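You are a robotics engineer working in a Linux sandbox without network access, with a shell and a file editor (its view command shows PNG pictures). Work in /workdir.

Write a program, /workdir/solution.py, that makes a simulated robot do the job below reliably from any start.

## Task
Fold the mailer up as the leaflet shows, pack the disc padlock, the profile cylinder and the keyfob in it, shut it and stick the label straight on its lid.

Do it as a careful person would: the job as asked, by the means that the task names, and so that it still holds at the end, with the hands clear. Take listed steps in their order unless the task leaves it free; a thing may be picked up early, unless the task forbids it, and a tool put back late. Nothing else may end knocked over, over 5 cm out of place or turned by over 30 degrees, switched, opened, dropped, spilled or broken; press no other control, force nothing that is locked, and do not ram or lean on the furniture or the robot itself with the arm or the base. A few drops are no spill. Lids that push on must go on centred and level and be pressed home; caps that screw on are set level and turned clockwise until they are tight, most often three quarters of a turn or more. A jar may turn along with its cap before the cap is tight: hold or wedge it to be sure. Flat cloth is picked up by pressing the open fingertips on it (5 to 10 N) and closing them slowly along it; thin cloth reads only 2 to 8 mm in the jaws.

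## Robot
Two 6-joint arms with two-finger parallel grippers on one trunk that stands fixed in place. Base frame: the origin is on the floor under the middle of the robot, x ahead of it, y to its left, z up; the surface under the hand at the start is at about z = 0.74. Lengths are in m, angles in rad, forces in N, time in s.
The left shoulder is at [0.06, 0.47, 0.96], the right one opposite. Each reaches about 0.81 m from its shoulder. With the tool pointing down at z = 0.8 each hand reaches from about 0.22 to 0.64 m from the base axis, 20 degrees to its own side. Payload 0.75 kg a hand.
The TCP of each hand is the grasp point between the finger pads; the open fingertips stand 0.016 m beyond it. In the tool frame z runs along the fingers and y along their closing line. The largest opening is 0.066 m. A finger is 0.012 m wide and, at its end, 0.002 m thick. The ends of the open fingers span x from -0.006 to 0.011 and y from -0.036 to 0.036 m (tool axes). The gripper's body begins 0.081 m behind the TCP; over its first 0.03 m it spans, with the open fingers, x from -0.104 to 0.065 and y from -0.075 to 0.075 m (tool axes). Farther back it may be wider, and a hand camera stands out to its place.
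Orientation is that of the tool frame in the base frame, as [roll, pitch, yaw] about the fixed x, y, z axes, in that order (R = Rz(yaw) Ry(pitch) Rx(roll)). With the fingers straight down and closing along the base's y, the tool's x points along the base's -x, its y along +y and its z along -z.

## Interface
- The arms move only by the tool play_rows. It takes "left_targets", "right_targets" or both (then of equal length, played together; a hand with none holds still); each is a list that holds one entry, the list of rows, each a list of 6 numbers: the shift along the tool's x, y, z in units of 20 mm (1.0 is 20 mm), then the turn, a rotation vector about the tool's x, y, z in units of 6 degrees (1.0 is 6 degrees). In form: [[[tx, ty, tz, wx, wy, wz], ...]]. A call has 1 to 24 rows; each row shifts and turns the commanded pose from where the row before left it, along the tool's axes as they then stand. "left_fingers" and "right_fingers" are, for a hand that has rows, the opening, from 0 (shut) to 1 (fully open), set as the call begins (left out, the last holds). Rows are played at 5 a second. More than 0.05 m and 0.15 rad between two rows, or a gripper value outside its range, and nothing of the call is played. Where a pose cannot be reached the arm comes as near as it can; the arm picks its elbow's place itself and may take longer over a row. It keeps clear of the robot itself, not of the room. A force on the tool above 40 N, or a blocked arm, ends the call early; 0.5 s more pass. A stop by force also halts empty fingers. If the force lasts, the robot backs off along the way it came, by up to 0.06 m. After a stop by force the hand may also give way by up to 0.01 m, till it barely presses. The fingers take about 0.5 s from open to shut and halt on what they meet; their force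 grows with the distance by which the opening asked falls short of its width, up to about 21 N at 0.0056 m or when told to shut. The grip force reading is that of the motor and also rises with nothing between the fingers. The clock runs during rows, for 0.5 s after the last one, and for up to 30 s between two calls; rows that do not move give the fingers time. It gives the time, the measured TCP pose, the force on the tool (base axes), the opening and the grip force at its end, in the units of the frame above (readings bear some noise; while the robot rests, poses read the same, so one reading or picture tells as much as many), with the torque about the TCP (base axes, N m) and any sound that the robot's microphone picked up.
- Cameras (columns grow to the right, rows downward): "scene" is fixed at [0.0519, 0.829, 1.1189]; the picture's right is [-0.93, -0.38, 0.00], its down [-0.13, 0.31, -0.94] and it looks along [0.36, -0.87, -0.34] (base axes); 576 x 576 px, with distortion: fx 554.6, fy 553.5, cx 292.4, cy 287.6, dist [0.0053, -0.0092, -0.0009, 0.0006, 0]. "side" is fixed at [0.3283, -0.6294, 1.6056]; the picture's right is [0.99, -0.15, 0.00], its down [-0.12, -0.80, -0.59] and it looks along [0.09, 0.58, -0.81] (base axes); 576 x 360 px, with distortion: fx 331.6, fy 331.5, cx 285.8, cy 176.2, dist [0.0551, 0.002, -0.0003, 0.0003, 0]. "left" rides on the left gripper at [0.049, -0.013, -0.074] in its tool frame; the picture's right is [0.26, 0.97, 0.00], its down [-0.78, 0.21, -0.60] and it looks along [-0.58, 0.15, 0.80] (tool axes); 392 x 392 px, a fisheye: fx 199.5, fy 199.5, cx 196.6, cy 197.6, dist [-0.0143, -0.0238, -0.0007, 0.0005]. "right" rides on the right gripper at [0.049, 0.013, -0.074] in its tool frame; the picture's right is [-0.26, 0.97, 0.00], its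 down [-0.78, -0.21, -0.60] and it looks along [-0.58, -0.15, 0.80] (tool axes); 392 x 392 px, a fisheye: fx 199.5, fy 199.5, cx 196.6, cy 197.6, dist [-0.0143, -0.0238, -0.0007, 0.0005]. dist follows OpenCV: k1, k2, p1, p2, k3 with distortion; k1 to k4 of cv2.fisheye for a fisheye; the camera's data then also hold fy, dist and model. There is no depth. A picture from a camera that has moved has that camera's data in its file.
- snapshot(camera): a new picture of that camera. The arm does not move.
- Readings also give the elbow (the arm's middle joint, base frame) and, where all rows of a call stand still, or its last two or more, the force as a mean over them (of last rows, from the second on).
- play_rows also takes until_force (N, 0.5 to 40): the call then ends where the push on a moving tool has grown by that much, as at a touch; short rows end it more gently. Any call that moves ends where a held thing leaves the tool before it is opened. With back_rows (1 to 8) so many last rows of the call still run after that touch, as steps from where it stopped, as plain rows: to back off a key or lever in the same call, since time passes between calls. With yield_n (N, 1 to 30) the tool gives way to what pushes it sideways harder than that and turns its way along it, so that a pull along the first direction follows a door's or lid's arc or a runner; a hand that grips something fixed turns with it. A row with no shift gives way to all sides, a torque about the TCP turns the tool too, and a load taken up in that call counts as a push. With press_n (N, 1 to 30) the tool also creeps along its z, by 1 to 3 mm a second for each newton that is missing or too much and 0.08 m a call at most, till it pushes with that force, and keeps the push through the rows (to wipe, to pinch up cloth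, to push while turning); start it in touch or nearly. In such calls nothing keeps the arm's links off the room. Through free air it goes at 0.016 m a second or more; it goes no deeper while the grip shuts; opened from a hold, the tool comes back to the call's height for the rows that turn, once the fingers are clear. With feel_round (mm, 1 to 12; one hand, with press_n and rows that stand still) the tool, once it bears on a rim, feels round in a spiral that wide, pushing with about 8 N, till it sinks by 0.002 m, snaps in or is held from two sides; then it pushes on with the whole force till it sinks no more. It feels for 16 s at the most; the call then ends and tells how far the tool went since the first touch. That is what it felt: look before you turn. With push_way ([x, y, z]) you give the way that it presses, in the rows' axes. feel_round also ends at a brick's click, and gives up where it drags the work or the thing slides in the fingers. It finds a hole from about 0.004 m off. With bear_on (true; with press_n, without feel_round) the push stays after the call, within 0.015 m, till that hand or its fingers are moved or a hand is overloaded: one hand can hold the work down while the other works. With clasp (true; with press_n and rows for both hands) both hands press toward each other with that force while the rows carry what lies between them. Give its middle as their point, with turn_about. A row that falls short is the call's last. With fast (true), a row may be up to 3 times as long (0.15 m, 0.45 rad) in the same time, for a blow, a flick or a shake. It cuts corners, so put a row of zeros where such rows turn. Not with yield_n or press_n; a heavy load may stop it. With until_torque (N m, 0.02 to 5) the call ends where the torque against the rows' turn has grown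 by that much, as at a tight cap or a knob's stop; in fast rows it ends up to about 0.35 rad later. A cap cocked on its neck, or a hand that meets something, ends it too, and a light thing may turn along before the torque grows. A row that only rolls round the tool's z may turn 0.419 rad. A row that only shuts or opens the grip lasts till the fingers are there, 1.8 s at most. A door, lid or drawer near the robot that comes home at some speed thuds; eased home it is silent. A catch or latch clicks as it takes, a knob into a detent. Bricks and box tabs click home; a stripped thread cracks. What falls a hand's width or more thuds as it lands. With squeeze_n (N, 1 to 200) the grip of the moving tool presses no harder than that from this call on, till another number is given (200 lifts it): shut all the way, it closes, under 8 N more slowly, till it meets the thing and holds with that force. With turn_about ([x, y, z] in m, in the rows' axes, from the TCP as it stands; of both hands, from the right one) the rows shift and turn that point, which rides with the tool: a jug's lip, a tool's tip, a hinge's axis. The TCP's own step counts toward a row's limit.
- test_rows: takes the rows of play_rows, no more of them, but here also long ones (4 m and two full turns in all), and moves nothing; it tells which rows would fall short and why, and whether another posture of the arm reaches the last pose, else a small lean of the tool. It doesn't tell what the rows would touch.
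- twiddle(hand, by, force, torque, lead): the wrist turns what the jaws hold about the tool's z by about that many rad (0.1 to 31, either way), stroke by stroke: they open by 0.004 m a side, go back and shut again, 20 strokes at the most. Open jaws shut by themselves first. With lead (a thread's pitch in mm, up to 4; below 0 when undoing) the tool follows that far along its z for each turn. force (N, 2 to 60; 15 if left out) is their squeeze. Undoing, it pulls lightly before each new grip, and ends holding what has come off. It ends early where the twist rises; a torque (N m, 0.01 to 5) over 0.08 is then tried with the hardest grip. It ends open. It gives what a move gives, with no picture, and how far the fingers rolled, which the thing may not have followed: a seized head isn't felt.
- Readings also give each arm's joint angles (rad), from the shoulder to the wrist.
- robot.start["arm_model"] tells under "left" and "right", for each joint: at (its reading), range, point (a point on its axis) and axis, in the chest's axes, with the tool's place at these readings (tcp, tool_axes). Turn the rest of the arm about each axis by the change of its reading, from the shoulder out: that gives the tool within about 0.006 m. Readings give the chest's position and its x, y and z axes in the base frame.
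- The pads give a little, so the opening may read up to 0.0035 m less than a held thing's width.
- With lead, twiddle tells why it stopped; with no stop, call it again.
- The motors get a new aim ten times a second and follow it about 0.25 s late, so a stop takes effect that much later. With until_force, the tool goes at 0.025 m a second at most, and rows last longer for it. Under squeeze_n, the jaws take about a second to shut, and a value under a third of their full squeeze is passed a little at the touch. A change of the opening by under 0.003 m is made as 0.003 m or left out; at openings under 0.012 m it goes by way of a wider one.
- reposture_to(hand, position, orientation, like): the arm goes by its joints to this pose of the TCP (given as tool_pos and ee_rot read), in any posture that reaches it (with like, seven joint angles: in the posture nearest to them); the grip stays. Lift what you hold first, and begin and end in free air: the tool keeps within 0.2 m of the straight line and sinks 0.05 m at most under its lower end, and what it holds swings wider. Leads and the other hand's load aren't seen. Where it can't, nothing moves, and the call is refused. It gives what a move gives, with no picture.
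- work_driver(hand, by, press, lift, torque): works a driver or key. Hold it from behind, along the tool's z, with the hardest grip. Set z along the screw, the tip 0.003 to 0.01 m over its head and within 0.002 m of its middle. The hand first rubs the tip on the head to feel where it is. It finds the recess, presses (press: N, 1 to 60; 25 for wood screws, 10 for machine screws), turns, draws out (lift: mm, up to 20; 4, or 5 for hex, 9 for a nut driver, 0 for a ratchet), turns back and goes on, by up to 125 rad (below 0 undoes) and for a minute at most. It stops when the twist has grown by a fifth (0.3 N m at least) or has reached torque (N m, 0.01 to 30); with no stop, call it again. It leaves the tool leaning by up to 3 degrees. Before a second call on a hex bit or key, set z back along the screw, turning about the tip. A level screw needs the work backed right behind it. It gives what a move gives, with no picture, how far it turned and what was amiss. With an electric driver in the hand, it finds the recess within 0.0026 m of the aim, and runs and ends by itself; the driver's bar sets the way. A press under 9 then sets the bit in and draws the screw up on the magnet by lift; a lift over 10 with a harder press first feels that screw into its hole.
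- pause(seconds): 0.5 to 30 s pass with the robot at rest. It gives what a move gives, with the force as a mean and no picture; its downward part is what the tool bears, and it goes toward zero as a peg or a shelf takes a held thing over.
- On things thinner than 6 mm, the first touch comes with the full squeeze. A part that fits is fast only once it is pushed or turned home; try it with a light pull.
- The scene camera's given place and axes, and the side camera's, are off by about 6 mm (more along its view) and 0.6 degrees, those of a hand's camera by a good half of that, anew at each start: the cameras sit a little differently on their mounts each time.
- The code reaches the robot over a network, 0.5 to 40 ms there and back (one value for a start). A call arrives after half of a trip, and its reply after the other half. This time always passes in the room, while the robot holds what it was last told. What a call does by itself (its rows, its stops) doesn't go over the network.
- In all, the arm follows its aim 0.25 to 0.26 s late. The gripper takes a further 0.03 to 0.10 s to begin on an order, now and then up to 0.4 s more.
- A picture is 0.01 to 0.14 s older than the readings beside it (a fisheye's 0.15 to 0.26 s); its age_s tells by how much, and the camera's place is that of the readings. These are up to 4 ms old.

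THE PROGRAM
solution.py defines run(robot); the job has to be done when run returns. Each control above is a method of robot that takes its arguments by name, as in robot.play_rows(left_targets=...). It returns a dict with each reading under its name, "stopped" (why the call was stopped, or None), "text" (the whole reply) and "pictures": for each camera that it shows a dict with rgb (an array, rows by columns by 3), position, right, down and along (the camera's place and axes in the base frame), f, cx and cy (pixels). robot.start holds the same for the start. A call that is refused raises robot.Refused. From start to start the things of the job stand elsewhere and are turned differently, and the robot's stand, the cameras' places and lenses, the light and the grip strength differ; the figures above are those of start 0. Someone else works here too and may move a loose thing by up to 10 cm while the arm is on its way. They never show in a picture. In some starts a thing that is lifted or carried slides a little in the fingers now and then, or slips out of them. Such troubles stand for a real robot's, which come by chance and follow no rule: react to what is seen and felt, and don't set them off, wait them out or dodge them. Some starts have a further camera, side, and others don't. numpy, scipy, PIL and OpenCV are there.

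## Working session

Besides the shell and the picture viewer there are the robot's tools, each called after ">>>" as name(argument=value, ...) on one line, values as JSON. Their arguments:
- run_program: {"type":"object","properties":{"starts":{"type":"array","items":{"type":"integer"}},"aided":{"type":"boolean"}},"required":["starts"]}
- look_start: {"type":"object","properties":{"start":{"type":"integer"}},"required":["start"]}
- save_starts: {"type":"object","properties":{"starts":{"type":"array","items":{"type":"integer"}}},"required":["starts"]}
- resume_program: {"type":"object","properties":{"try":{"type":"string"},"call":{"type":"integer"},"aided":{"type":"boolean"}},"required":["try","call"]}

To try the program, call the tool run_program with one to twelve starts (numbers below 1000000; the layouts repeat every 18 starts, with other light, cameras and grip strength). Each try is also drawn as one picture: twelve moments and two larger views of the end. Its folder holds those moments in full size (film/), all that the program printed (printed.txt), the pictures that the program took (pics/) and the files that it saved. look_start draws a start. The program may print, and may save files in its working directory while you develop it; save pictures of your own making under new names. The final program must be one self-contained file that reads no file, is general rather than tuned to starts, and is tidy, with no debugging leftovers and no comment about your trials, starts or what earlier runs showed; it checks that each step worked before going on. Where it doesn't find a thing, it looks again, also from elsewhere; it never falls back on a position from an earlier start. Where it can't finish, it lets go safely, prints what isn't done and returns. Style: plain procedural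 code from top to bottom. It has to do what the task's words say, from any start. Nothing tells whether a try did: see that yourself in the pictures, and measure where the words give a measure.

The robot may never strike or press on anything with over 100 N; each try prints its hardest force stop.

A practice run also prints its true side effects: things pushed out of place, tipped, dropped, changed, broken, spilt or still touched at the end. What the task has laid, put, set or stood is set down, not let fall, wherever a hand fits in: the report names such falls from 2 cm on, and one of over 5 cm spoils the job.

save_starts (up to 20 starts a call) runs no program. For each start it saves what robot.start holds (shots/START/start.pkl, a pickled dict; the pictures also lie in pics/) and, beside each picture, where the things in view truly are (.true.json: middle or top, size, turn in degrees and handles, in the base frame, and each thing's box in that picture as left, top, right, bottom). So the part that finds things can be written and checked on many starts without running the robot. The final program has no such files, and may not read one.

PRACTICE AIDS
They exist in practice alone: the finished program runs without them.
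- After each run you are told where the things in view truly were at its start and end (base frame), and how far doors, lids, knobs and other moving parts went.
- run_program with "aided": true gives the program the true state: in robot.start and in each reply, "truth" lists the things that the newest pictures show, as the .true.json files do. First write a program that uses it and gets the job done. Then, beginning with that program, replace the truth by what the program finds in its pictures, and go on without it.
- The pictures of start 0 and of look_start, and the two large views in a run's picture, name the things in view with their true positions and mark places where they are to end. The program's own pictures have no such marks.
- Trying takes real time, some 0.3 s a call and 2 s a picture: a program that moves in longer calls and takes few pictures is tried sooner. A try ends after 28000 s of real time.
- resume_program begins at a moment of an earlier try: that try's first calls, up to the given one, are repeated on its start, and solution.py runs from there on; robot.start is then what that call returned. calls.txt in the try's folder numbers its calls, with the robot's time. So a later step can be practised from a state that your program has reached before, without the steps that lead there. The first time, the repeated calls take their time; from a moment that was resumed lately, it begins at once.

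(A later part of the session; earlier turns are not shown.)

>>> run_program(starts=[12], aided=true)

```text
start 12: the program ran to its end; ended at 314 s after 196 calls; force stops 0; side effects: order box is still touched; picture: runs/035_start12/film.png
truly, at the start (base frame, m): mailer middle [0.336, 0.004, 0.741], turned -64.0 degrees; disc padlock middle [0.687, 0.405, 0.749], turned -6.0 degrees; mailer inside top [0.34, 0.006, 0.743], turned -64.0 degrees; profile cylinder middle [0.541, 0.304, 0.748], turned 146.0 degrees; keyfob middle [0.681, 0.216, 0.748], turned 13.0 degrees; label middle [0.5, -0.33, 0.815], turned -95.0 degrees; mailer right outer wall middle [0.396, -0.119, 0.741], turned to 0.0 degrees (shut 90.0, open 0.0); mailer front wall middle [0.251, -0.038, 0.741], turned to 0.0 degrees (shut 90.0, open 0.0); mailer left lid wing middle [0.454, 0.192, 0.741], turned to 0.0 degrees (shut 90.0, open 0.0); mailer back wall middle [0.422, 0.046, 0.741], turned to -0.0 degrees (shut 90.0, open 0.0); mailer right front ear middle [0.308, -0.152, 0.741], turned to -0.0 degrees (shut 90.0, open 0.0); mailer right wall top middle [0.412, -0.152, 0.741], turned to 0.0 degrees (shut 90.0, open 0.0); mailer right back ear middle [0.476, -0.07, 0.741], turned to 0.0 degrees (shut 90.0, open 0.0); mailer left back ear middle [0.364, 0.159, 0.741], turned to 0.0 degrees (shut 90.0, open 0.0); mailer right inner wall middle [0.428, -0.185, 0.741], turned to 0.0 degrees (shut 90.0, open 0.0); mailer left outer wall middle [0.276, 0.127, 0.741], turned to 0.0 degrees (shut 90.0, open 0.0)
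truly, at the end (base frame, m): mailer middle [0.399, 0.096, 0.741], turned -92.0 degrees; disc padlock middle [0.687, 0.405, 0.749], turned -6.0 degrees; mailer inside top [0.403, 0.096, 0.743], turned -92.0 degrees; profile cylinder middle [0.541, 0.304, 0.748], turned 146.0 degrees; keyfob middle [0.681, 0.216, 0.748], turned 13.0 degrees; label middle [0.5, -0.33, 0.815], turned -95.0 degrees; mailer front wall middle [0.304, 0.099, 0.742], turned to 0.0 degrees (shut 90.0, open 0.0); mailer right outer wall middle [0.395, -0.041, 0.742], turned to 0.0 degrees (shut 90.0, open 0.0); mailer right front ear middle [0.301, -0.029, 0.742], turned to 0.0 degrees (shut 90.0, open 0.0); mailer back wall middle [0.494, 0.093, 0.742], turned to 0.0 degrees (shut 90.0, open 0.0); mailer right wall top middle [0.394, -0.078, 0.742], turned to -0.1 degrees (shut 90.0, open 0.0); mailer right back ear middle [0.489, -0.035, 0.742], turned to 0.0 degrees (shut 90.0, open 0.0); mailer right inner wall middle [0.393, -0.114, 0.742], turned to 0.1 degrees (shut 90.0, open 0.0); mailer left outer wall middle [0.403, 0.233, 0.741], turned to -0.0 degrees (shut 90.0, open 0.0); mailer left wall top middle [0.404, 0.269, 0.742], turned to 4.3 degrees (shut 90.0, open 0.0); mailer left front ear middle [0.309, 0.223, 0.754], turned to 26.2 degrees (shut 90.0, open 0.0)
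truly, parts that move: mailer right outer wall turns from 90 (shut) to 0 (open) degrees: 0 at the start, -0.1 to 0 on the way, 0 at the end; mailer front wall turns from 90 (shut) to 0 (open) degrees: 0 at the start, 0 to 0.2 on the way, 0 at the end; mailer left lid wing turns from 90 (shut) to 0 (open) degrees: 0 at the start, 0 to 25.5 on the way, 19.2 at the end; mailer back wall turns from 90 (shut) to 0 (open) degrees: -0 at the start, -0 to -0 on the way, 0 at the end; mailer right front ear turns from 90 (shut) to 0 (open) degrees: -0 at the start, -0 to -0 on the way, 0 at the end; mailer right wall top turns from 90 (shut) to 0 (open) degrees: 0 at the start, -0.1 to 0.8 on the way, -0.1 at the end; mailer right back ear turns from 90 (shut) to 0 (open) degrees: 0 at the start, -0.1 to 0 on the way, 0 at the end; mailer left back ear turns from 90 (shut) to 0 (open) degrees: 0 at the start, 0 to 0 on the way, 0 at the end
look left 0.98 [0.316 0.043 0.068] 
look right 0.97 [0.316 0.043 0.069] 
look left 0.95 [0.302 0.051 0.003] 
look right 0.97 [0.302 0.051 0.003] 
edge l 87: 199 119 11.0 err -0.7 -0.1 -0.4 F -13 18 10 w 66
wing t95 (-4 3 0 tilt 0) LW=26
top t160 (-3 4 0 tilt 0) 
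back wall t169 (-3 5 0 tilt 0) 
look left 0.78 [ 0.404  0.089 -0.005] back=76 lid=6 LBE=-5 LW=4 RBE=-9
look right 0.82 [ 0.404  0.088 -0.007] back=76 lid=5 LBE=-5 LW=4 RBE=-9
edge l 212: -99 21 8.1 err -2.4 -2.0 -0.5 F -8 3 8 w 66
lift l 215: -82 27 19.9 err 13.1 4.1 2.0 F 0 0 -5 w 66
 t215 (-7 3 0 tilt 0) 
lift l 217: -81 26 28.2 err 13.2 3.8 3.3 F 1 -1 -6 w 66
 t217 (-7 3 0 tilt 0) 
lift l 219: -78 29 37.8 err 12.5 6.4 1.7 F 0 -1 -6 w 66
 t219 (-7 3 0 tilt 0) 
 t228 (-5 5 0 tilt 0) 
look left 0.82 [ 0.402  0.091 -0.012] back=76 lid=5 LBE=-5 LW=4 RBE=-8
edge l 255: -96 21 3.6 err -0.9 -1.1 -0.3 F -10 2 8 w 66
lift l 257: -79 28 15.2 err 16.0 5.2 1.9 F -1 1 -7 w 66
 t257 (-5 2 -1 tilt 0) 
lift l 259: -78 27 22.6 err 16.0 5.0 2.4 F 0 -1 -6 w 66
 t259 (-5 2 -1 tilt 0) 
lift l 261: -75 28 32.3 err 15.0 5.5 1.0 F 0 0 -6 w 66
 t261 (-5 2 -1 tilt 0) 
 t271 (-2 4 -1 tilt 0) 
look left 0.81 [ 0.403  0.093 -0.041] back=76 lid=6 LBE=-5 LW=4 RBE=-8
edge l 295: -96 125 8.5 err -4.0 -1.6 -0.2 F -3 11 12 w 66
ear t300 (-4 2 0 tilt 0) LFE=26
edge l 308: -0 213 8.4 err -0.1 1.9 -0.3 F -9 15 14 w 66
side t314 (-4 3 0 tilt 0) LWT=4 LFE=26
```

```bash
cd /workdir/src; ls -la; wc -l *.py; cat mk.sh; cat a_geo.py b_model.py
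```

```text
total 108
drwxr-xr-x 2 agent agent  4096 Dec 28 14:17 .
drwxr-xr-x 9 agent agent  4096 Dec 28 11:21 ..
-rw-r--r-- 1 agent agent  1616 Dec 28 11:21 a_geo.py
-rw-r--r-- 1 agent agent  3424 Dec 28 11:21 b_model.py
-rw-r--r-- 1 agent agent  8092 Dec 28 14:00 c_arm.py
-rw-r--r-- 1 agent agent 12733 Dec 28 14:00 d_see.py
-rw-r--r-- 1 agent agent  7148 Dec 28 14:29 e_act.py
-rw-r--r-- 1 agent agent  5019 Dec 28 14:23 f_fold.py
-rw-r--r-- 1 agent agent  2208 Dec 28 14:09 fake.py
-rwxr-xr-x 1 agent agent   130 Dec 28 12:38 mk.sh
-rw-r--r-- 1 agent agent  1303 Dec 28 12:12 x10.py
-rw-r--r-- 1 agent agent   728 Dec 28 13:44 x11.py
-rw-r--r-- 1 agent agent  1507 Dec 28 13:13 x12.py
-rw-r--r-- 1 agent agent  1456 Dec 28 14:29 x13.py
-rw-r--r-- 1 agent agent   876 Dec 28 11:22 x6.py
-rw-r--r-- 1 agent agent  1023 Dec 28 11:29 x7.py
-rw-r--r-- 1 agent agent  1685 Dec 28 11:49 x8.py
-rw-r--r-- 1 agent agent  1765 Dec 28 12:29 x9.py
-rw-r--r-- 1 agent agent  1667 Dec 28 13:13 x_cal.py
-rw-r--r-- 1 agent agent  6699 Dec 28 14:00 z_dbg.py
   74 a_geo.py
   78 b_model.py
  196 c_arm.py
  238 d_see.py
  144 e_act.py
  106 f_fold.py
   36 fake.py
   20 x10.py
   23 x11.py
   29 x12.py
   33 x13.py
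   15 x6.py
   19 x7.py
   27 x8.py
   28 x9.py
   27 x_cal.py
  112 z_dbg.py
 1205 total
#!/bin/bash
cd /workdir/src; cat a_geo.py b_model.py c_arm.py d_see.py z_dbg.py e_act.py f_fold.py x_cal.py "$@" > ../solution.py
import numpy as np
import cv2
from scipy.spatial.transform import Rotation

HANDS = ('left', 'right')
SIDE = {'left': 1, 'right': -1}
OTHER = {'left': 'right', 'right': 'left'}
TABLE = 0.74
CARD = 0.003
MM = 0.001
UP = np.array([0.0, 0.0, 1.0])
S = {}


# ---------------------------------------------------------------- geometry

def turn(vector):
    return cv2.Rodrigues(np.asarray(vector, float))[0]


def rot(axis, degrees):
    return turn(np.radians(degrees) * np.eye(3)['xyz'.index(axis)])


def rotvec(R):
    return Rotation.from_matrix(R).as_rotvec()


def pose(p, R=np.eye(3)):
    T = np.eye(4)
    T[:3, :3], T[:3, 3] = R, p
    return T


def inv(T):
    return pose(-T[:3, :3].T @ T[:3, 3], T[:3, :3].T)


def apply(T, points):
    return np.asarray(points) @ T[:3, :3].T + T[:3, 3]


def gap(A, B):
    """Shift and turn from pose A to pose B, in base axes."""
    return np.r_[B[:3, 3] - A[:3, 3], rotvec(B[:3, :3] @ A[:3, :3].T)]


def nudge(T, step):
    step = np.r_[step, np.zeros(6 - len(step))]
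    return pose(T[:3, 3] + step[:3], turn(step[3:]) @ T[:3, :3])


def blend(A, B, t):
    return nudge(A, t * gap(A, B))


def unit(v):
    return v / (np.linalg.norm(v, axis=-1, keepdims=True) + 1e-12)


def nearest_rotation(M):
    u, _, v = np.linalg.svd(M)
    return u @ v


def inside(polygon, points):
    hit = np.zeros(points.shape[:-1], bool)
    x, y = points[..., 0], points[..., 1]
    for a, b in zip(polygon, np.roll(polygon, -1, 0)):
        if a[1] != b[1]:
            hit ^= ((a[1] > y) != (b[1] > y)) & (x < a[0] + (y - a[1]) * (b[0] - a[0]) / (b[1] - a[1]))
    return hit


# ---------------------------------------------------------------- the mailer
# Its frame lies under the middle of the base, x towards the lid, y to the left. Outlines are in mm on the flat blank.

def mirror_x(points):
    return [(-x, y) for x, y in points[::-1]]


def mirror_y(points):
    return [(x, -y) for x, y in points[::-1]]


def make_panels():
    """name: (parent, point on the crease, axis of the crease, outline)"""
    ear = [(65, 100), (127, 100), (124.4, 133.8), (110.7, 158.4), (68.5, 158.4), (65, 155)]
    wing = [(131.5, 92), (243, 92), (222, 150.6), (183, 150.6), (165.5, 139.7), (149, 126), (137.3, 110.5)]
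    tuck = [(309.6, 70), (306.3, 78.3), (300.5, 84.7), (290, 88), (248.3, 88)]
    front = [(-61.5, 100), (-128.5, 100), (-128.5, 12), (-120, 8)]
    panels = {
        'base': (None, (0, 0), (0, 0), [(-61.5, -103.2), (61.5, -103.2), (61.5, 103.2), (-61.5, 103.2)]),
        'back': ('base', (61.5, 0), (0, -1), [(61.5, -100), (128.6, -100), (128.6, 100), (61.5, 100)]),
        'front': ('base', (-61.5, 0), (0, 1), front + [(-117.5, 0)] + mirror_y(front)),
        'lid': ('back', (128.6, 0), (0, -1), [(128.6, -92), (248.3, -92), (248.3, 92), (128.6, 92)]),
        'tuck': ('lid', (248.3, 0), (0, -1), tuck + mirror_y(tuck)),
    }
    for side, s in SIDE.items():
        for name, parent, y, outline in (
                ('outer wall', 'base', 103.2, [(-62.6, 103.2), (62.6, 103.2), (62.6, 172), (-62.6, 172)]),
                ('wall top', side + ' outer wall', 170.2, [(-58.4, 170.2), (58.4, 170.2), (58.4, 177), (-58.4, 177)]),
                ('inner wall', side + ' wall top', 177, [(-58.4, 177), (58.4, 177), (55.4, 243), (-55.4, 243)]),
                ('back ear', 'back', 100, ear), ('front ear', 'front', 100, mirror_x(ear)), ('wing', 'lid', 92, wing)):
            panels[side + ' ' + name] = (parent, (0, s * y), (s, 0), outline if s > 0 else mirror_y(outline))
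    return {n: (parent, np.r_[point, 0] * MM, np.r_[axis, 0.0], np.array(outline) * MM)
            for n, (parent, point, axis, outline) in panels.items()}


PANELS = make_panels()
NAMES = list(PANELS)
SLOTS = np.array([(x, y) for x in (-32.3, 32.3) for y in (-97.5, 97.5)]) * MM

# What is estimated: per arm six joint offsets and a shift of its foot, the mailer's x, y and yaw, and its fold angles.
OFFSETS = {'left': slice(0, 6), 'right': slice(9, 15)}
FOOT = {'left': slice(6, 9), 'right': slice(15, 18)}
PLACE = slice(18, 21)
FOLD = {name: 21 + i for i, name in enumerate(NAMES)}


def box():
    x, y, yaw = S['x'][PLACE]
    return pose([x, y, TABLE], turn(yaw * UP))


def angle(name):
    return float(np.degrees(S['x'][FOLD[name]]))


def panel_frames(changed={}):
    """For each panel, the pose that takes points of the flat blank's middle plane to the base frame."""
    frames = {}
    for name, (parent, point, axis, _) in PANELS.items():
        R = turn(np.radians(changed.get(name, angle(name))) * axis)
        frames[name] = frames[parent] @ pose(point - R @ point, R) if parent else box() @ pose(UP * CARD / 2)
    return frames


def believe(index, value, spread):
    S['x'][index] = value
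    S['P'][index, :] = S['P'][:, index] = 0
    S['P'][index, index] = spread ** 2


def expect(name, degrees, spread):
    believe(FOLD[name], np.radians(degrees), np.radians(spread))


def may_have_slid(distance):
    S['P'][PLACE, PLACE] += np.diag([distance, distance, distance / 0.12]) ** 2
```

```bash
cd /workdir/src; cat c_arm.py
```

```text
# ---------------------------------------------------------------- the arms
# The joints are soft, so each command is set ahead of the aim by what friction, weight and a wanted push take up.

USED = [0, 1, 3, 4, 5, 6]
RUB = np.array([2.4, 3.0, 3.0, 2.3, 3.8, 3.0]) / 1000
RUB_PER_LOAD = np.array([0, 1.25, 1.1, 2.5, 0, 0]) / 1000
SAG = np.array([0, 2.05, 2.0, 9.2, 4.5, 5.0]) / 1000
STIFFNESS = np.array([43, 265, 227, 78, 37, 10.4])
DOWN = np.diag([-1.0, 1.0, -1.0])
TIP = np.array([4, 0, 16]) * MM
OPENING = 0.066
NO_FORCE = np.zeros(3)
DRAWN_IN = np.array([-0.05, 1.7])


def learn_arm(model):
    shoulder_height = UP * S['now']['chest position'][2]
    return {'at': np.array(model['at'])[USED], 'range': np.array(model['range'])[USED],
            'point': np.array(model['point'])[USED] + shoulder_height, 'axis': unit(np.array(model['axis'])[USED]),
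            'tool': pose(model['tcp'] + shoulder_height, nearest_rotation(np.array(model['tool_axes']).T))}


def forward(hand, q):
    """Tool pose, its Jacobian and the joints' places."""
    arm, T, points, axes = S['arm'][hand], np.eye(4), [], []
    for point, axis, change in zip(arm['point'], arm['axis'], q - arm['at']):
        points.append(apply(T, point))
        axes.append(T[:3, :3] @ axis)
        R = turn(axis * change)
        T = T @ pose(point - R @ point, R)
    T, points, axes = T @ arm['tool'], np.array(points), np.array(axes)
    return T, np.r_[np.cross(axes, T[:3, 3] - points).T, axes.T], points


def inverse(hand, T, q):
    """Joint angles near q for the pose T, and by how much they miss it."""
    limits = S['arm'][hand]['range']
    for _ in range(40):
        A, J, _ = forward(hand, q)
        miss = gap(A, T)
        if np.abs(miss).max() < 2e-5:
            break
        step = np.linalg.solve(J.T @ J + 1e-5 * np.eye(6), J.T @ miss)
        q = np.clip(q + step * min(1, 0.4 / np.abs(step).max()), limits[:, 0], limits[:, 1])
    return q, np.linalg.norm(miss[:3]) + 0.1 * np.linalg.norm(miss[3:])


def weight_torques(hand, q):
    T, J, points = forward(hand, q)
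    torques = np.zeros(6)
    for centre, count, weight in ((points[2], 2, 7.85), (points[4], 4, 6.87), (apply(T, [-0.01, 0, -0.1]), 6, 8.83)):
        torques[:count] += weight * np.cross(J[3:, :count].T, centre - points[:count]) @ UP * -1
    return torques


def reading(hand):
    return pose(S['now'][hand + '_tool_pos'], Rotation.from_euler('xyz', S['now'][hand + '_ee_rot']).as_matrix())


def read_joints(hand):
    return inverse(hand, reading(hand), np.array(S['now'][hand + '_joint angles'])[USED])[0]


def width(hand):
    return S['now'][hand + '_gripper_width']


def true_pose(hand, q):
    return nudge(forward(hand, q + S['x'][OFFSETS[hand]])[0], S['x'][FOOT[hand]])


def true_joints(hand, T, q):
    offsets = S['x'][OFFSETS[hand]]
    q, miss = inverse(hand, nudge(T, -S['x'][FOOT[hand]]), q + offsets)
    return q - offsets, miss


def where(hand):
    return true_pose(hand, read_joints(hand))


def aim(hand):
    return true_pose(hand, S['q'][hand])


def take_over(hand, commanded):
    """Go on from where the hand stands, with its command at this pose."""
    q = S['q'][hand] = read_joints(hand)
    torques = weight_torques(hand, q)
    lead = inverse(hand, commanded, q)[0] + SAG * torques - q
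    S['commanded'][hand], S['force'][hand] = commanded, NO_FORCE
    S['way'][hand] = np.clip(lead / (RUB + RUB_PER_LOAD * abs(torques)), -1, 1)


def repose(hand, q):
    T = forward(hand, q)[0]
    trace('repose', hand, q)
    S['now'] = S['robot'].reposture_to(hand=hand, position=T[:3, 3].tolist(), like=np.insert(q, 2, 0).tolist(),
                                       orientation=Rotation.from_matrix(T[:3, :3]).as_euler('xyz').tolist())
    take_over(hand, T)


def posture(hand, T, bend=1):
    """Joint angles for a pose, with the wrist bent down (1) or up (-1)."""
    found = []
    for twist in (-2, 0, 2):
        for roll in (-2, 0, 2):
            q, miss = true_joints(hand, T, np.array([0.6, 0.5, 1.7, twist, 0.8 * bend, roll]))
            found.append((round(miss, 3), q[4] * bend < 0, tuple(q)))
    return np.array(min(found)[2])


def withdraw(hand):
    repose(hand, np.r_[S['q'][hand][0], DRAWN_IN, S['q'][hand][3:]])


def travel(hand, T, bend=1):
    """Go to a pose in free air by the joints; on longer ways the arm swings round drawn in and high up."""
    q = posture(hand, T, bend)
    if abs(q - S['q'][hand]).max() > 0.4:
        withdraw(hand)
        repose(hand, np.r_[q[0], DRAWN_IN, q[3:]])
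    repose(hand, q)


def subdivide(paths, step, turn_step):
    """Cut the hands' paths of (pose, force) into equally many steps."""
    count = max(len(path) for path in paths.values())
    paths = {hand: path + path[-1:] * (count - len(path)) for hand, path in paths.items()}
    fine = {hand: [] for hand in paths}
    for k in range(1, count):
        pairs = {hand: (*path[k - 1], *path[k]) for hand, path in paths.items()}
        changes = [np.r_[gap(A, B), g - f].reshape(3, 3) for A, f, B, g in pairs.values()]
        n = max(1, int(np.ceil((np.linalg.norm(changes, axis=2) / [step, turn_step, 2.5]).max())))
        for hand, (A, f, B, g) in pairs.items():
            fine[hand] += [(blend(A, B, t), f + t * (g - f)) for t in np.arange(1, n + 1) / n]
    return fine


def row(A, B):
    D = inv(A) @ B
    return np.r_[D[:3, 3] / 0.02, np.degrees(rotvec(D[:3, :3])) / 6].tolist()


def command_for(hand, T, force):
    """The next command on the hand's way, for it to be at T and push with that force at its fingertips."""
    q, miss = true_joints(hand, T, S['q'][hand])
    trace('reach', hand, T, q, miss)
    torques, J = weight_torques(hand, q), forward(hand, q + S['x'][OFFSETS[hand]])[1]
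    S['way'][hand] = np.clip(S['way'][hand] + (q - S['q'][hand]) / 0.001, -1, 1)
    S['q'][hand], S['force'][hand] = q, force
    push = J.T @ np.r_[force, np.cross(T[:3, :3] @ TIP, force)] / STIFFNESS
    return forward(hand, q + S['way'][hand] * (RUB + RUB_PER_LOAD * abs(torques)) - SAG * torques + push)[0]


def go(paths, fingers={}, step=0.03, rest=0, **options):
    """Move the hands along their paths of true poses, or of (pose, force); False where the robot stopped short."""
    paths = {hand: [(aim(hand), S['force'][hand])] + [point if isinstance(point, tuple) else (point, NO_FORCE)
                                                      for point in (path if isinstance(path, list) else [path])]
             for hand, path in paths.items()}
    commands = {hand: [(T, NO_FORCE) for T in [S['commanded'][hand]] + [command_for(hand, *point) for point in path]]
                for hand, path in subdivide(paths, step, 0.11).items()}
    commands = {hand: [S['commanded'][hand]] + [T for T, _ in path + path[-1:] * rest]
                for hand, path in subdivide(commands, 0.049, 0.148).items()}
    for first in range(0, len(next(iter(commands.values()))) - 1, 24):
        arguments = dict(options)
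        for hand, path in commands.items():
            part = path[first:first + 25]
            arguments[hand + '_targets'] = [[row(A, B) for A, B in zip(part, part[1:])]]
            S['commanded'][hand] = part[-1]
            if hand in fingers:
                arguments[hand + '_fingers'] = float(np.clip(fingers[hand] / OPENING, 0, 1))
        S['now'] = S['robot'].play_rows(**arguments)
        trace('played')
        if S['now']['stopped'] or 'out of reach' in S['now']['text']:
            for hand in HANDS:
                take_over(hand, reading(hand))
            return False
    return True


def facing(hand, heading=0, back=0, out=0):
    """Fingers down, the camera looking to the lid (heading 0) or across the mailer (90), the wrist leant back and out."""
    s = SIDE[hand]
    return box()[:3, :3] @ rot('x', -s * out) @ rot('y', -back) @ rot('z', -s * heading) @ DOWN


def spot(hand, x, y, z):
    """A point in mm in the mailer's frame, y counted towards that hand's side."""
    return apply(box(), np.array([x, SIDE[hand] * y, z]) * MM)


def placed(R, target, point=TIP):
    return pose(target - R @ point, R)
```

```bash
cd /workdir/src; cat d_see.py x_cal.py
```

```text
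# ---------------------------------------------------------------- the hand cameras

def block(*layers):
    """Corners of a convex part from layers (z, x from, x to, y from, y to) in mm."""
    return np.array([(x, y, z) for z, x0, x1, y0, y1 in layers for x in (x0, x1) for y in (y0, y1)]) * MM


FINGER = [block((16, -1.5, 9.5, 0, 1), (-36, -20, 20, 5, 23)),
          block((-36, -20, 20, 5, 23), (-44, -24, 27.5, 6, 27), (-56, -28, 28.5, 7, 27), (-70, -24, 22, 7, 27))]
FINGER_EDGES = [((9.1, 0.37, 16), (15.6, 14.13, -16), -1, 16), ((6.6, 0, 16), (1.55, 0, 16), 1, 4),
                ((-2.6, 0.4, 11.5), (-21.25, 5.57, -40), 1, 16)]
PALM = [block((-66, -25, 35, -72, 72), (-95, -35, 38, -72, 72)), block((-88, -98, -62, -22, 22), (-130, -106, -66, -22, 22)),
        block((-110, -70, 0, -15, 15), (-130, -70, 0, -15, 15)), block((-68, 38, 60, -27, 27), (-92, 35, 65, -27, 27)),
        block((-95, -24, 24, -24, 24), (-230, -24, 24, -24, 24))]


def finger_parts(opening):
    return [(part + [0, opening / 2, 0]) * [1, s, 1] for part in FINGER for s in (1, -1)]


def camera_pose(picture):
    return pose(picture['position'], nearest_rotation(np.stack([picture[k] for k in ('right', 'down', 'along')], 1)))


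def pixels(picture, camera, points):
    Q = apply(inv(camera), points)
    radius, k = np.hypot(Q[..., 0], Q[..., 1]) + 1e-12, picture['dist']
    t = np.minimum(np.arctan2(radius, Q[..., 2]), 1.5)
    scale = t * (1 + k[0] * t ** 2 + k[1] * t ** 4 + k[2] * t ** 6 + k[3] * t ** 8) / radius
    return Q[..., :2] * scale[..., None] * [picture['f'], picture['fy']] + [picture['cx'], picture['cy']]


def sample(image, uv):
    flat = uv.reshape(1, -1, 2).astype(np.float32)
    parts = [cv2.remap(image, flat[:, i:i + 30000], None, cv2.INTER_LINEAR)[0] for i in range(0, flat.shape[1], 30000)]
    return np.concatenate(parts).reshape(uv.shape[:-1] + image.shape[2:])


def picture_of(hand):
    picture = dict(S['robot'].snapshot(camera=hand)['pictures'][hand])
    picture.update(hand=hand, q=read_joints(hand), opening=width(hand),
                   other=(read_joints(OTHER[hand]), width(OTHER[hand])))
    S['mount'].setdefault(hand, inv(reading(hand)) @ camera_pose(picture))
    trace('picture', picture)
    return picture


def camera_of(picture):
    return true_pose(picture['hand'], picture['q']) @ S['mount'][picture['hand']]


def clear_view(picture):
    """Mask of the pixels that neither hand hides."""
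    hand, mask = picture['hand'], np.zeros(picture['rgb'].shape[:2], np.uint8)
    cv2.circle(mask, (int(picture['cx']), int(picture['cy'])), 205, 1, -1)
    mask[352:] = 0
    other = inv(true_pose(hand, picture['q'])) @ true_pose(OTHER[hand], picture['other'][0])
    parts = finger_parts(picture['opening']) + [apply(other, part) for part in finger_parts(picture['other'][1]) + PALM]
    t = np.linspace(0, 1, 5)[:, None, None, None]
    for part in parts:
        uv = pixels(picture, S['mount'][hand], (part[:, None] * t + part[None] * (1 - t)).reshape(-1, 3))
        if (np.linalg.norm(uv - [picture['cx'], picture['cy']], axis=1) < 215).any():
            cv2.fillConvexPoly(mask, cv2.convexHull(uv.astype(np.int32)), 0)
    return cv2.erode(mask, np.ones((7, 7), np.uint8), borderValue=0)


def cardness(picture):
    """High on card, low on the table and the fingers."""
    return cv2.GaussianBlur(picture['rgb'].astype(np.float32), (0, 0), 0.6) @ np.float32([1.0, 0.3, -0.8])


def find_edges(image, mask, uv, normals, reach, either_way=False):
    """How far along its normal each point has the image's best fall, and how strong that is."""
    steps = np.arange(-reach - 1.5, reach + 1.6, 0.5)
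    line = uv[:, None] + steps[:, None] * normals[:, None]
    values = sample(image, line)
    fall, steps = (values[:, :-4] - values[:, 4:]) * sample(mask, line)[:, 2:-2], steps[2:-2]
    fall = np.where(np.reshape(either_way, (-1, 1)), abs(fall), fall)
    k = (fall * np.exp(-0.5 * (steps / reach) ** 2))[:, 1:-1].argmax(1) + 1
    before, best, after = (fall[np.arange(len(k)), k + i] for i in (-1, 0, 1))
    offsets = steps[k] + np.clip(0.25 * (after - before) / np.maximum(2 * best - before - after, 1e-3), -0.5, 0.5)
    return offsets, np.where(abs(offsets) < reach, best, 0)


def across(picture, camera, points, tangents):
    """Pixels of points on edges, the edges' normals there, and how a point's motion moves it along that normal."""
    uv = pixels(picture, camera, points)
    slopes = np.stack([pixels(picture, camera, points + step * 1e-5) - uv for step in np.eye(3)], -1) / 1e-5
    along = np.einsum('nij,nj->ni', slopes, tangents)
    normals = unit(np.c_[along[:, 1], -along[:, 0]])
    return uv, normals, np.einsum('ni,nij->nj', normals, slopes)


def robust_step(J, offsets, prior, away, noise):
    """Least squares step that shrugs off stray edges; 'away' is how far the estimate already lies from the prior's mean."""
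    step = np.zeros(J.shape[1])
    for scale in (4, 2, 1, 1):
        weights = 1 / (1 + ((offsets - J @ step) / (noise * scale)) ** 2) / (2 * noise) ** 2
        normal = (J.T * weights) @ J
        covariance = np.linalg.solve(np.eye(len(step)) + prior @ normal, prior)
        step = covariance @ (J.T @ (weights * (offsets + J @ away))) - away
    return step, covariance


def fit_mount(hand, pictures):
    """Find how the camera sits on the hand from the outline of its own fingers against the card."""
    given, shift = S['mount'][hand], np.zeros(6)
    for reach in (20, 12, 8, 5, 3, 2):
        camera, rows, offsets = nudge(given, shift), [], []
        for picture in pictures:
            image = cv2.GaussianBlur(-picture['rgb'][..., 0].astype(np.float32), (0, 0), 0.7)
            for s in (1, -1):
                for a, b, sign, count in FINGER_EDGES:
                    a, b = ((np.array(p) * MM + [0, picture['opening'] / 2, 0]) * [1, s, 1] for p in (a, b))
                    points = np.linspace(a, b, count + 1)[1:]
                    uv, normals, slopes = across(picture, camera, points, np.tile(-s * sign * (b - a), (count, 1)))
                    found, strength = find_edges(image, np.ones(image.shape, np.uint8), uv, normals, reach)
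                    rows.append(-np.c_[slopes, np.cross(points - camera[:3, 3], slopes)][strength > 35])
                    offsets.append(found[strength > 35])
        prior = np.diag([0.004] * 3 + [0.004] * 3) ** 2
        shift += robust_step(np.concatenate(rows), np.concatenate(offsets), prior, shift, max(0.25, reach / 8))[0]
    S['mount'][hand] = nudge(given, shift)


def make_rim():
    """Points along the panels' outlines and the slots: panel, place, outward normal, and whether it is a slot."""
    rim = []
    for i, name in enumerate(NAMES):
        outline = PANELS[name][3]
        for a, b in zip(outline, np.roll(outline, -1, 0)):
            count, along = max(1, int(np.linalg.norm(b - a) / 0.004)), unit(b - a)
            rim += [np.r_[i, a + (b - a) * (k + 0.5) / count, along[1], -along[0], 0] for k in range(count)]
    for slot in SLOTS:
        for s in (1, -1):
            rim += [np.r_[0, slot + [x * MM, s * 0.0024], 0, -s, 1] for x in (-9, -4.5, 0, 4.5, 9)]
            rim += [np.r_[0, slot + [s * 0.0128, 0], -s, 0, 1]] * 2
    return np.array(rim)


RIM = make_rim()


def card_along(frames, eye, points, own):
    """How far from the eye, as a share of the way to each point, the first panel other than the point's own lies."""
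    nearest = np.full(len(points), np.inf)
    for i, name in enumerate(NAMES):
        back = inv(frames[name])
        start, ends = apply(back, eye), apply(back, points)
        share = start[2] / (start[2] - ends[:, 2] + 1e-12)
        hit = (share > 0) & (own != i) & inside(PANELS[name][3], start + share[:, None] * (ends - start))
        nearest[hit] = np.minimum(nearest[hit], share[hit])
    return nearest


def visible_edges(eye):
    """The mailer's edges as seen from the eye: panel, point, direction (card on its one side), and whether card lies behind."""
    frames, own, slot = panel_frames(), RIM[:, 0].astype(int), RIM[:, 5] > 0
    T = np.array([frames[name] for name in NAMES])[own]
    points = T[:, :3, 3] + np.einsum('nij,nj->ni', T[:, :3, :2], RIM[:, 1:3])
    outward = np.einsum('nij,nj->ni', T[:, :3, :2], RIM[:, 3:5])
    near_face = T[:, :3, 2] * np.sign(((eye - points) * T[:, :3, 2]).sum(1))[:, None]
    far_edge = (((points - eye) * outward).sum(1) > 0) | slot
    tangents = np.cross(outward, near_face)
    points = points + near_face * np.where(far_edge, CARD / 2, -CARD / 2)[:, None]
    distance = np.linalg.norm(points - eye, axis=1)
    beside = points + unit(np.cross(tangents, eye - points)) * -0.004
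    hidden = card_along(frames, eye, points, own) < 1 - 0.008 / distance
    behind = (card_along(frames, eye, beside, own) - 1) * distance
    keep = ~hidden & (slot | (behind > 0.012))
    return own[keep], points[keep], tangents[keep], (np.isfinite(behind) & ~slot)[keep]


def fit_mailer(picture, reaches=(10, 6, 4, 3, 2)):
    """Correct the arm's, the mailer's and the folds' estimates by one picture; gives the share of the edges that fit."""
    hand, count = picture['hand'], len(S['x'])
    image, mask = cardness(picture), clear_view(picture)
    start, wobble = S['x'].copy(), np.zeros(6)
    prior = np.diag(np.r_[np.zeros(count), [0.0008] * 3, [0.003] * 3] ** 2)
    prior[:count, :count] = S['P']
    for reach in reaches:
        camera, frames = nudge(camera_of(picture), wobble), panel_frames()
        own, points, tangents, on_card = visible_edges(camera[:3, 3])
        uv, normals, slopes = across(picture, camera, points, tangents)
        offsets, strength = find_edges(image, mask, uv, normals, reach, on_card)
        seen = sample(mask, uv) > 0
        J = np.zeros((len(points), count + 6))
        J[:, count:] = -np.c_[slopes, np.cross(points - camera[:3, 3], slopes)]
        T, joint_motion, _ = forward(hand, picture['q'] + S['x'][OFFSETS[hand]])
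        J[:, OFFSETS[hand]] = -np.c_[slopes, np.cross(points - T[:3, 3], slopes)] @ joint_motion
        J[:, FOOT[hand]] = -slopes
        J[:, PLACE] = np.c_[slopes[:, :2], np.cross(points - box()[:3, 3], slopes)[:, 2]]
        for i, name in enumerate(NAMES):
            while name != 'base':
                parent, point, axis, _ = PANELS[name]
                arms = points[own == i] - apply(frames[name], point)
                J[own == i, FOLD[name]] = np.cross(arms, slopes[own == i]) @ frames[name][:3, :3] @ axis
                name = parent
        good = seen & (strength > np.where(on_card, 5, 14))
        step, covariance = robust_step(J[good], offsets[good], prior, np.r_[S['x'] - start, wobble], max(0.4, reach / 6))
        S['x'] += step[:count]
        wobble += step[count:]
    S['P'] = (covariance + covariance.T)[:count, :count] / 2
    fits = good & (abs(offsets - J @ step) < 1.2)
    trace('fit', picture, uv, seen, fits, on_card, mask, wobble)
    return fits[seen & ~on_card].mean() if (seen & ~on_card).any() else 0.0


def begin(robot):
    spread = np.r_[np.radians([1, 0.4, 0.4, 3, 2, 2.5]), 0.008, 0.004, 0.001]
    S.update(robot=robot, now=robot.start, q={}, commanded={}, way={}, force={}, mount={}, x=np.zeros(21 + len(NAMES)),
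             P=np.diag(np.r_[spread, spread, 0.03, 0.03, 0.1, np.zeros(len(NAMES))] ** 2))
    S['arm'] = {hand: learn_arm(robot.start['arm_model'][hand]) for hand in HANDS}
    for hand in HANDS:
        take_over(hand, reading(hand))




GRID = np.stack(np.meshgrid(np.arange(0, 0.8, 0.004), np.arange(-0.6, 0.6, 0.004), indexing='ij'), -1)


def search_blank(pictures):
    """Match the flat blank's outline to the table as seen from above; gives how much of it was seen in place."""
    votes = np.zeros(GRID.shape[:2], np.float32)
    for picture in pictures:
        uv = pixels(picture, camera_of(picture), np.dstack([GRID, np.full(votes.shape, TABLE)]))
        red, green, blue = np.moveaxis(sample(picture['rgb'].astype(np.float32), uv), -1, 0)
        votes += np.where((red > 1.15 * blue + 8) & (red > green), 1, -1) * sample(clear_view(picture), uv)
    votes, best = np.pad(np.sign(votes), 90), (-1,)
    for yaw in np.radians(np.arange(-90, 91, 3)):
        shape = np.zeros((181, 181), np.uint8)
        for _, _, _, outline in PANELS.values():
            cv2.fillPoly(shape, [np.round(outline @ turn(yaw * UP)[:2, :2].T / 0.004 + 90).astype(np.int32)[:, ::-1].copy()], 1)
        shape = 2 * np.float32(shape) - cv2.dilate(shape, np.ones((21, 21), np.uint8))
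        scores = cv2.matchTemplate(votes, shape, cv2.TM_CCORR) / abs(shape).sum()
        best = max(best, (scores.max(), *GRID[np.unravel_index(scores.argmax(), scores.shape)], yaw))
    S['x'][PLACE] = best[1:]
    return best[0]


def calibrate(robot):
    begin(robot); S['held'] = {}
    for hand, s in SIDE.items(): repose(hand, posture(hand, pose([0.33, s * 0.17, 0.99], DOWN)))
    search_blank([picture_of(hand) for hand in HANDS])
    go({hand: pose([0.36, s * 0.3, 0.95], DOWN) for hand, s in SIDE.items()})
    c = box()[:3, 3]
    for hand, s in SIDE.items():
        pictures = []
        for x, y, z, heading, out, opening in ((0.08, 0.05, 0.19, 0, 10, 0.066), (0.10, 0.10, 0.15, 90, 0, 0.066), (0.06, 0.13, 0.08, 90, 30, 0.033), (0.06, 0.16, 0.08, 0, 35, 0.066)):
            go({hand: pose(c + [x, s * y, z], box()[:3, :3].T @ facing(hand, heading, 0, out))}, {hand: opening}, rest=2)
            pictures.append(picture_of(hand))
        fit_mount(hand, pictures)
        ([round(float(fit_mailer(p, (30, 25, 15, 8, 5, 3, 2) if k < 2 else (15, 8, 5, 3, 2))), 2) for k, p in enumerate(pictures)])
        go({hand: [nudge(aim(hand), UP * 0.05), pose([0.38, s * 0.25, 0.92], DOWN)]})
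def look(hand, T=None, reaches=(12, 8, 5, 3, 2)):
    if T is not None: travel(hand, T); go({hand: T}, {hand: OPENING}, rest=2)
    share = S['share'] = fit_mailer(picture_of(hand), reaches)
    print('look', hand, round(float(share), 2), np.round(S['x'][PLACE], 3), brief({n: angle(n) for n in NAMES}))
def view(hand, x=-25, y=200, z=110, reaches=(12, 8, 5, 3, 2)):
    look(hand, placed(facing(hand, 90, -5, 0), spot(hand, x, y, z)), reaches)
def shift(x, y, at, X=-25):
    for _ in range(3):
        drag(x, y, 0, at, (90, 0, 0))
        view('left', X, 190, 150, (25, 15, 8, 5, 3, 2)); view('right', X, 190, 110); 
        if (abs(S['x'][PLACE] - [x, y, 0]) < [0.01, 0.012, 0.07]).all(): break
```

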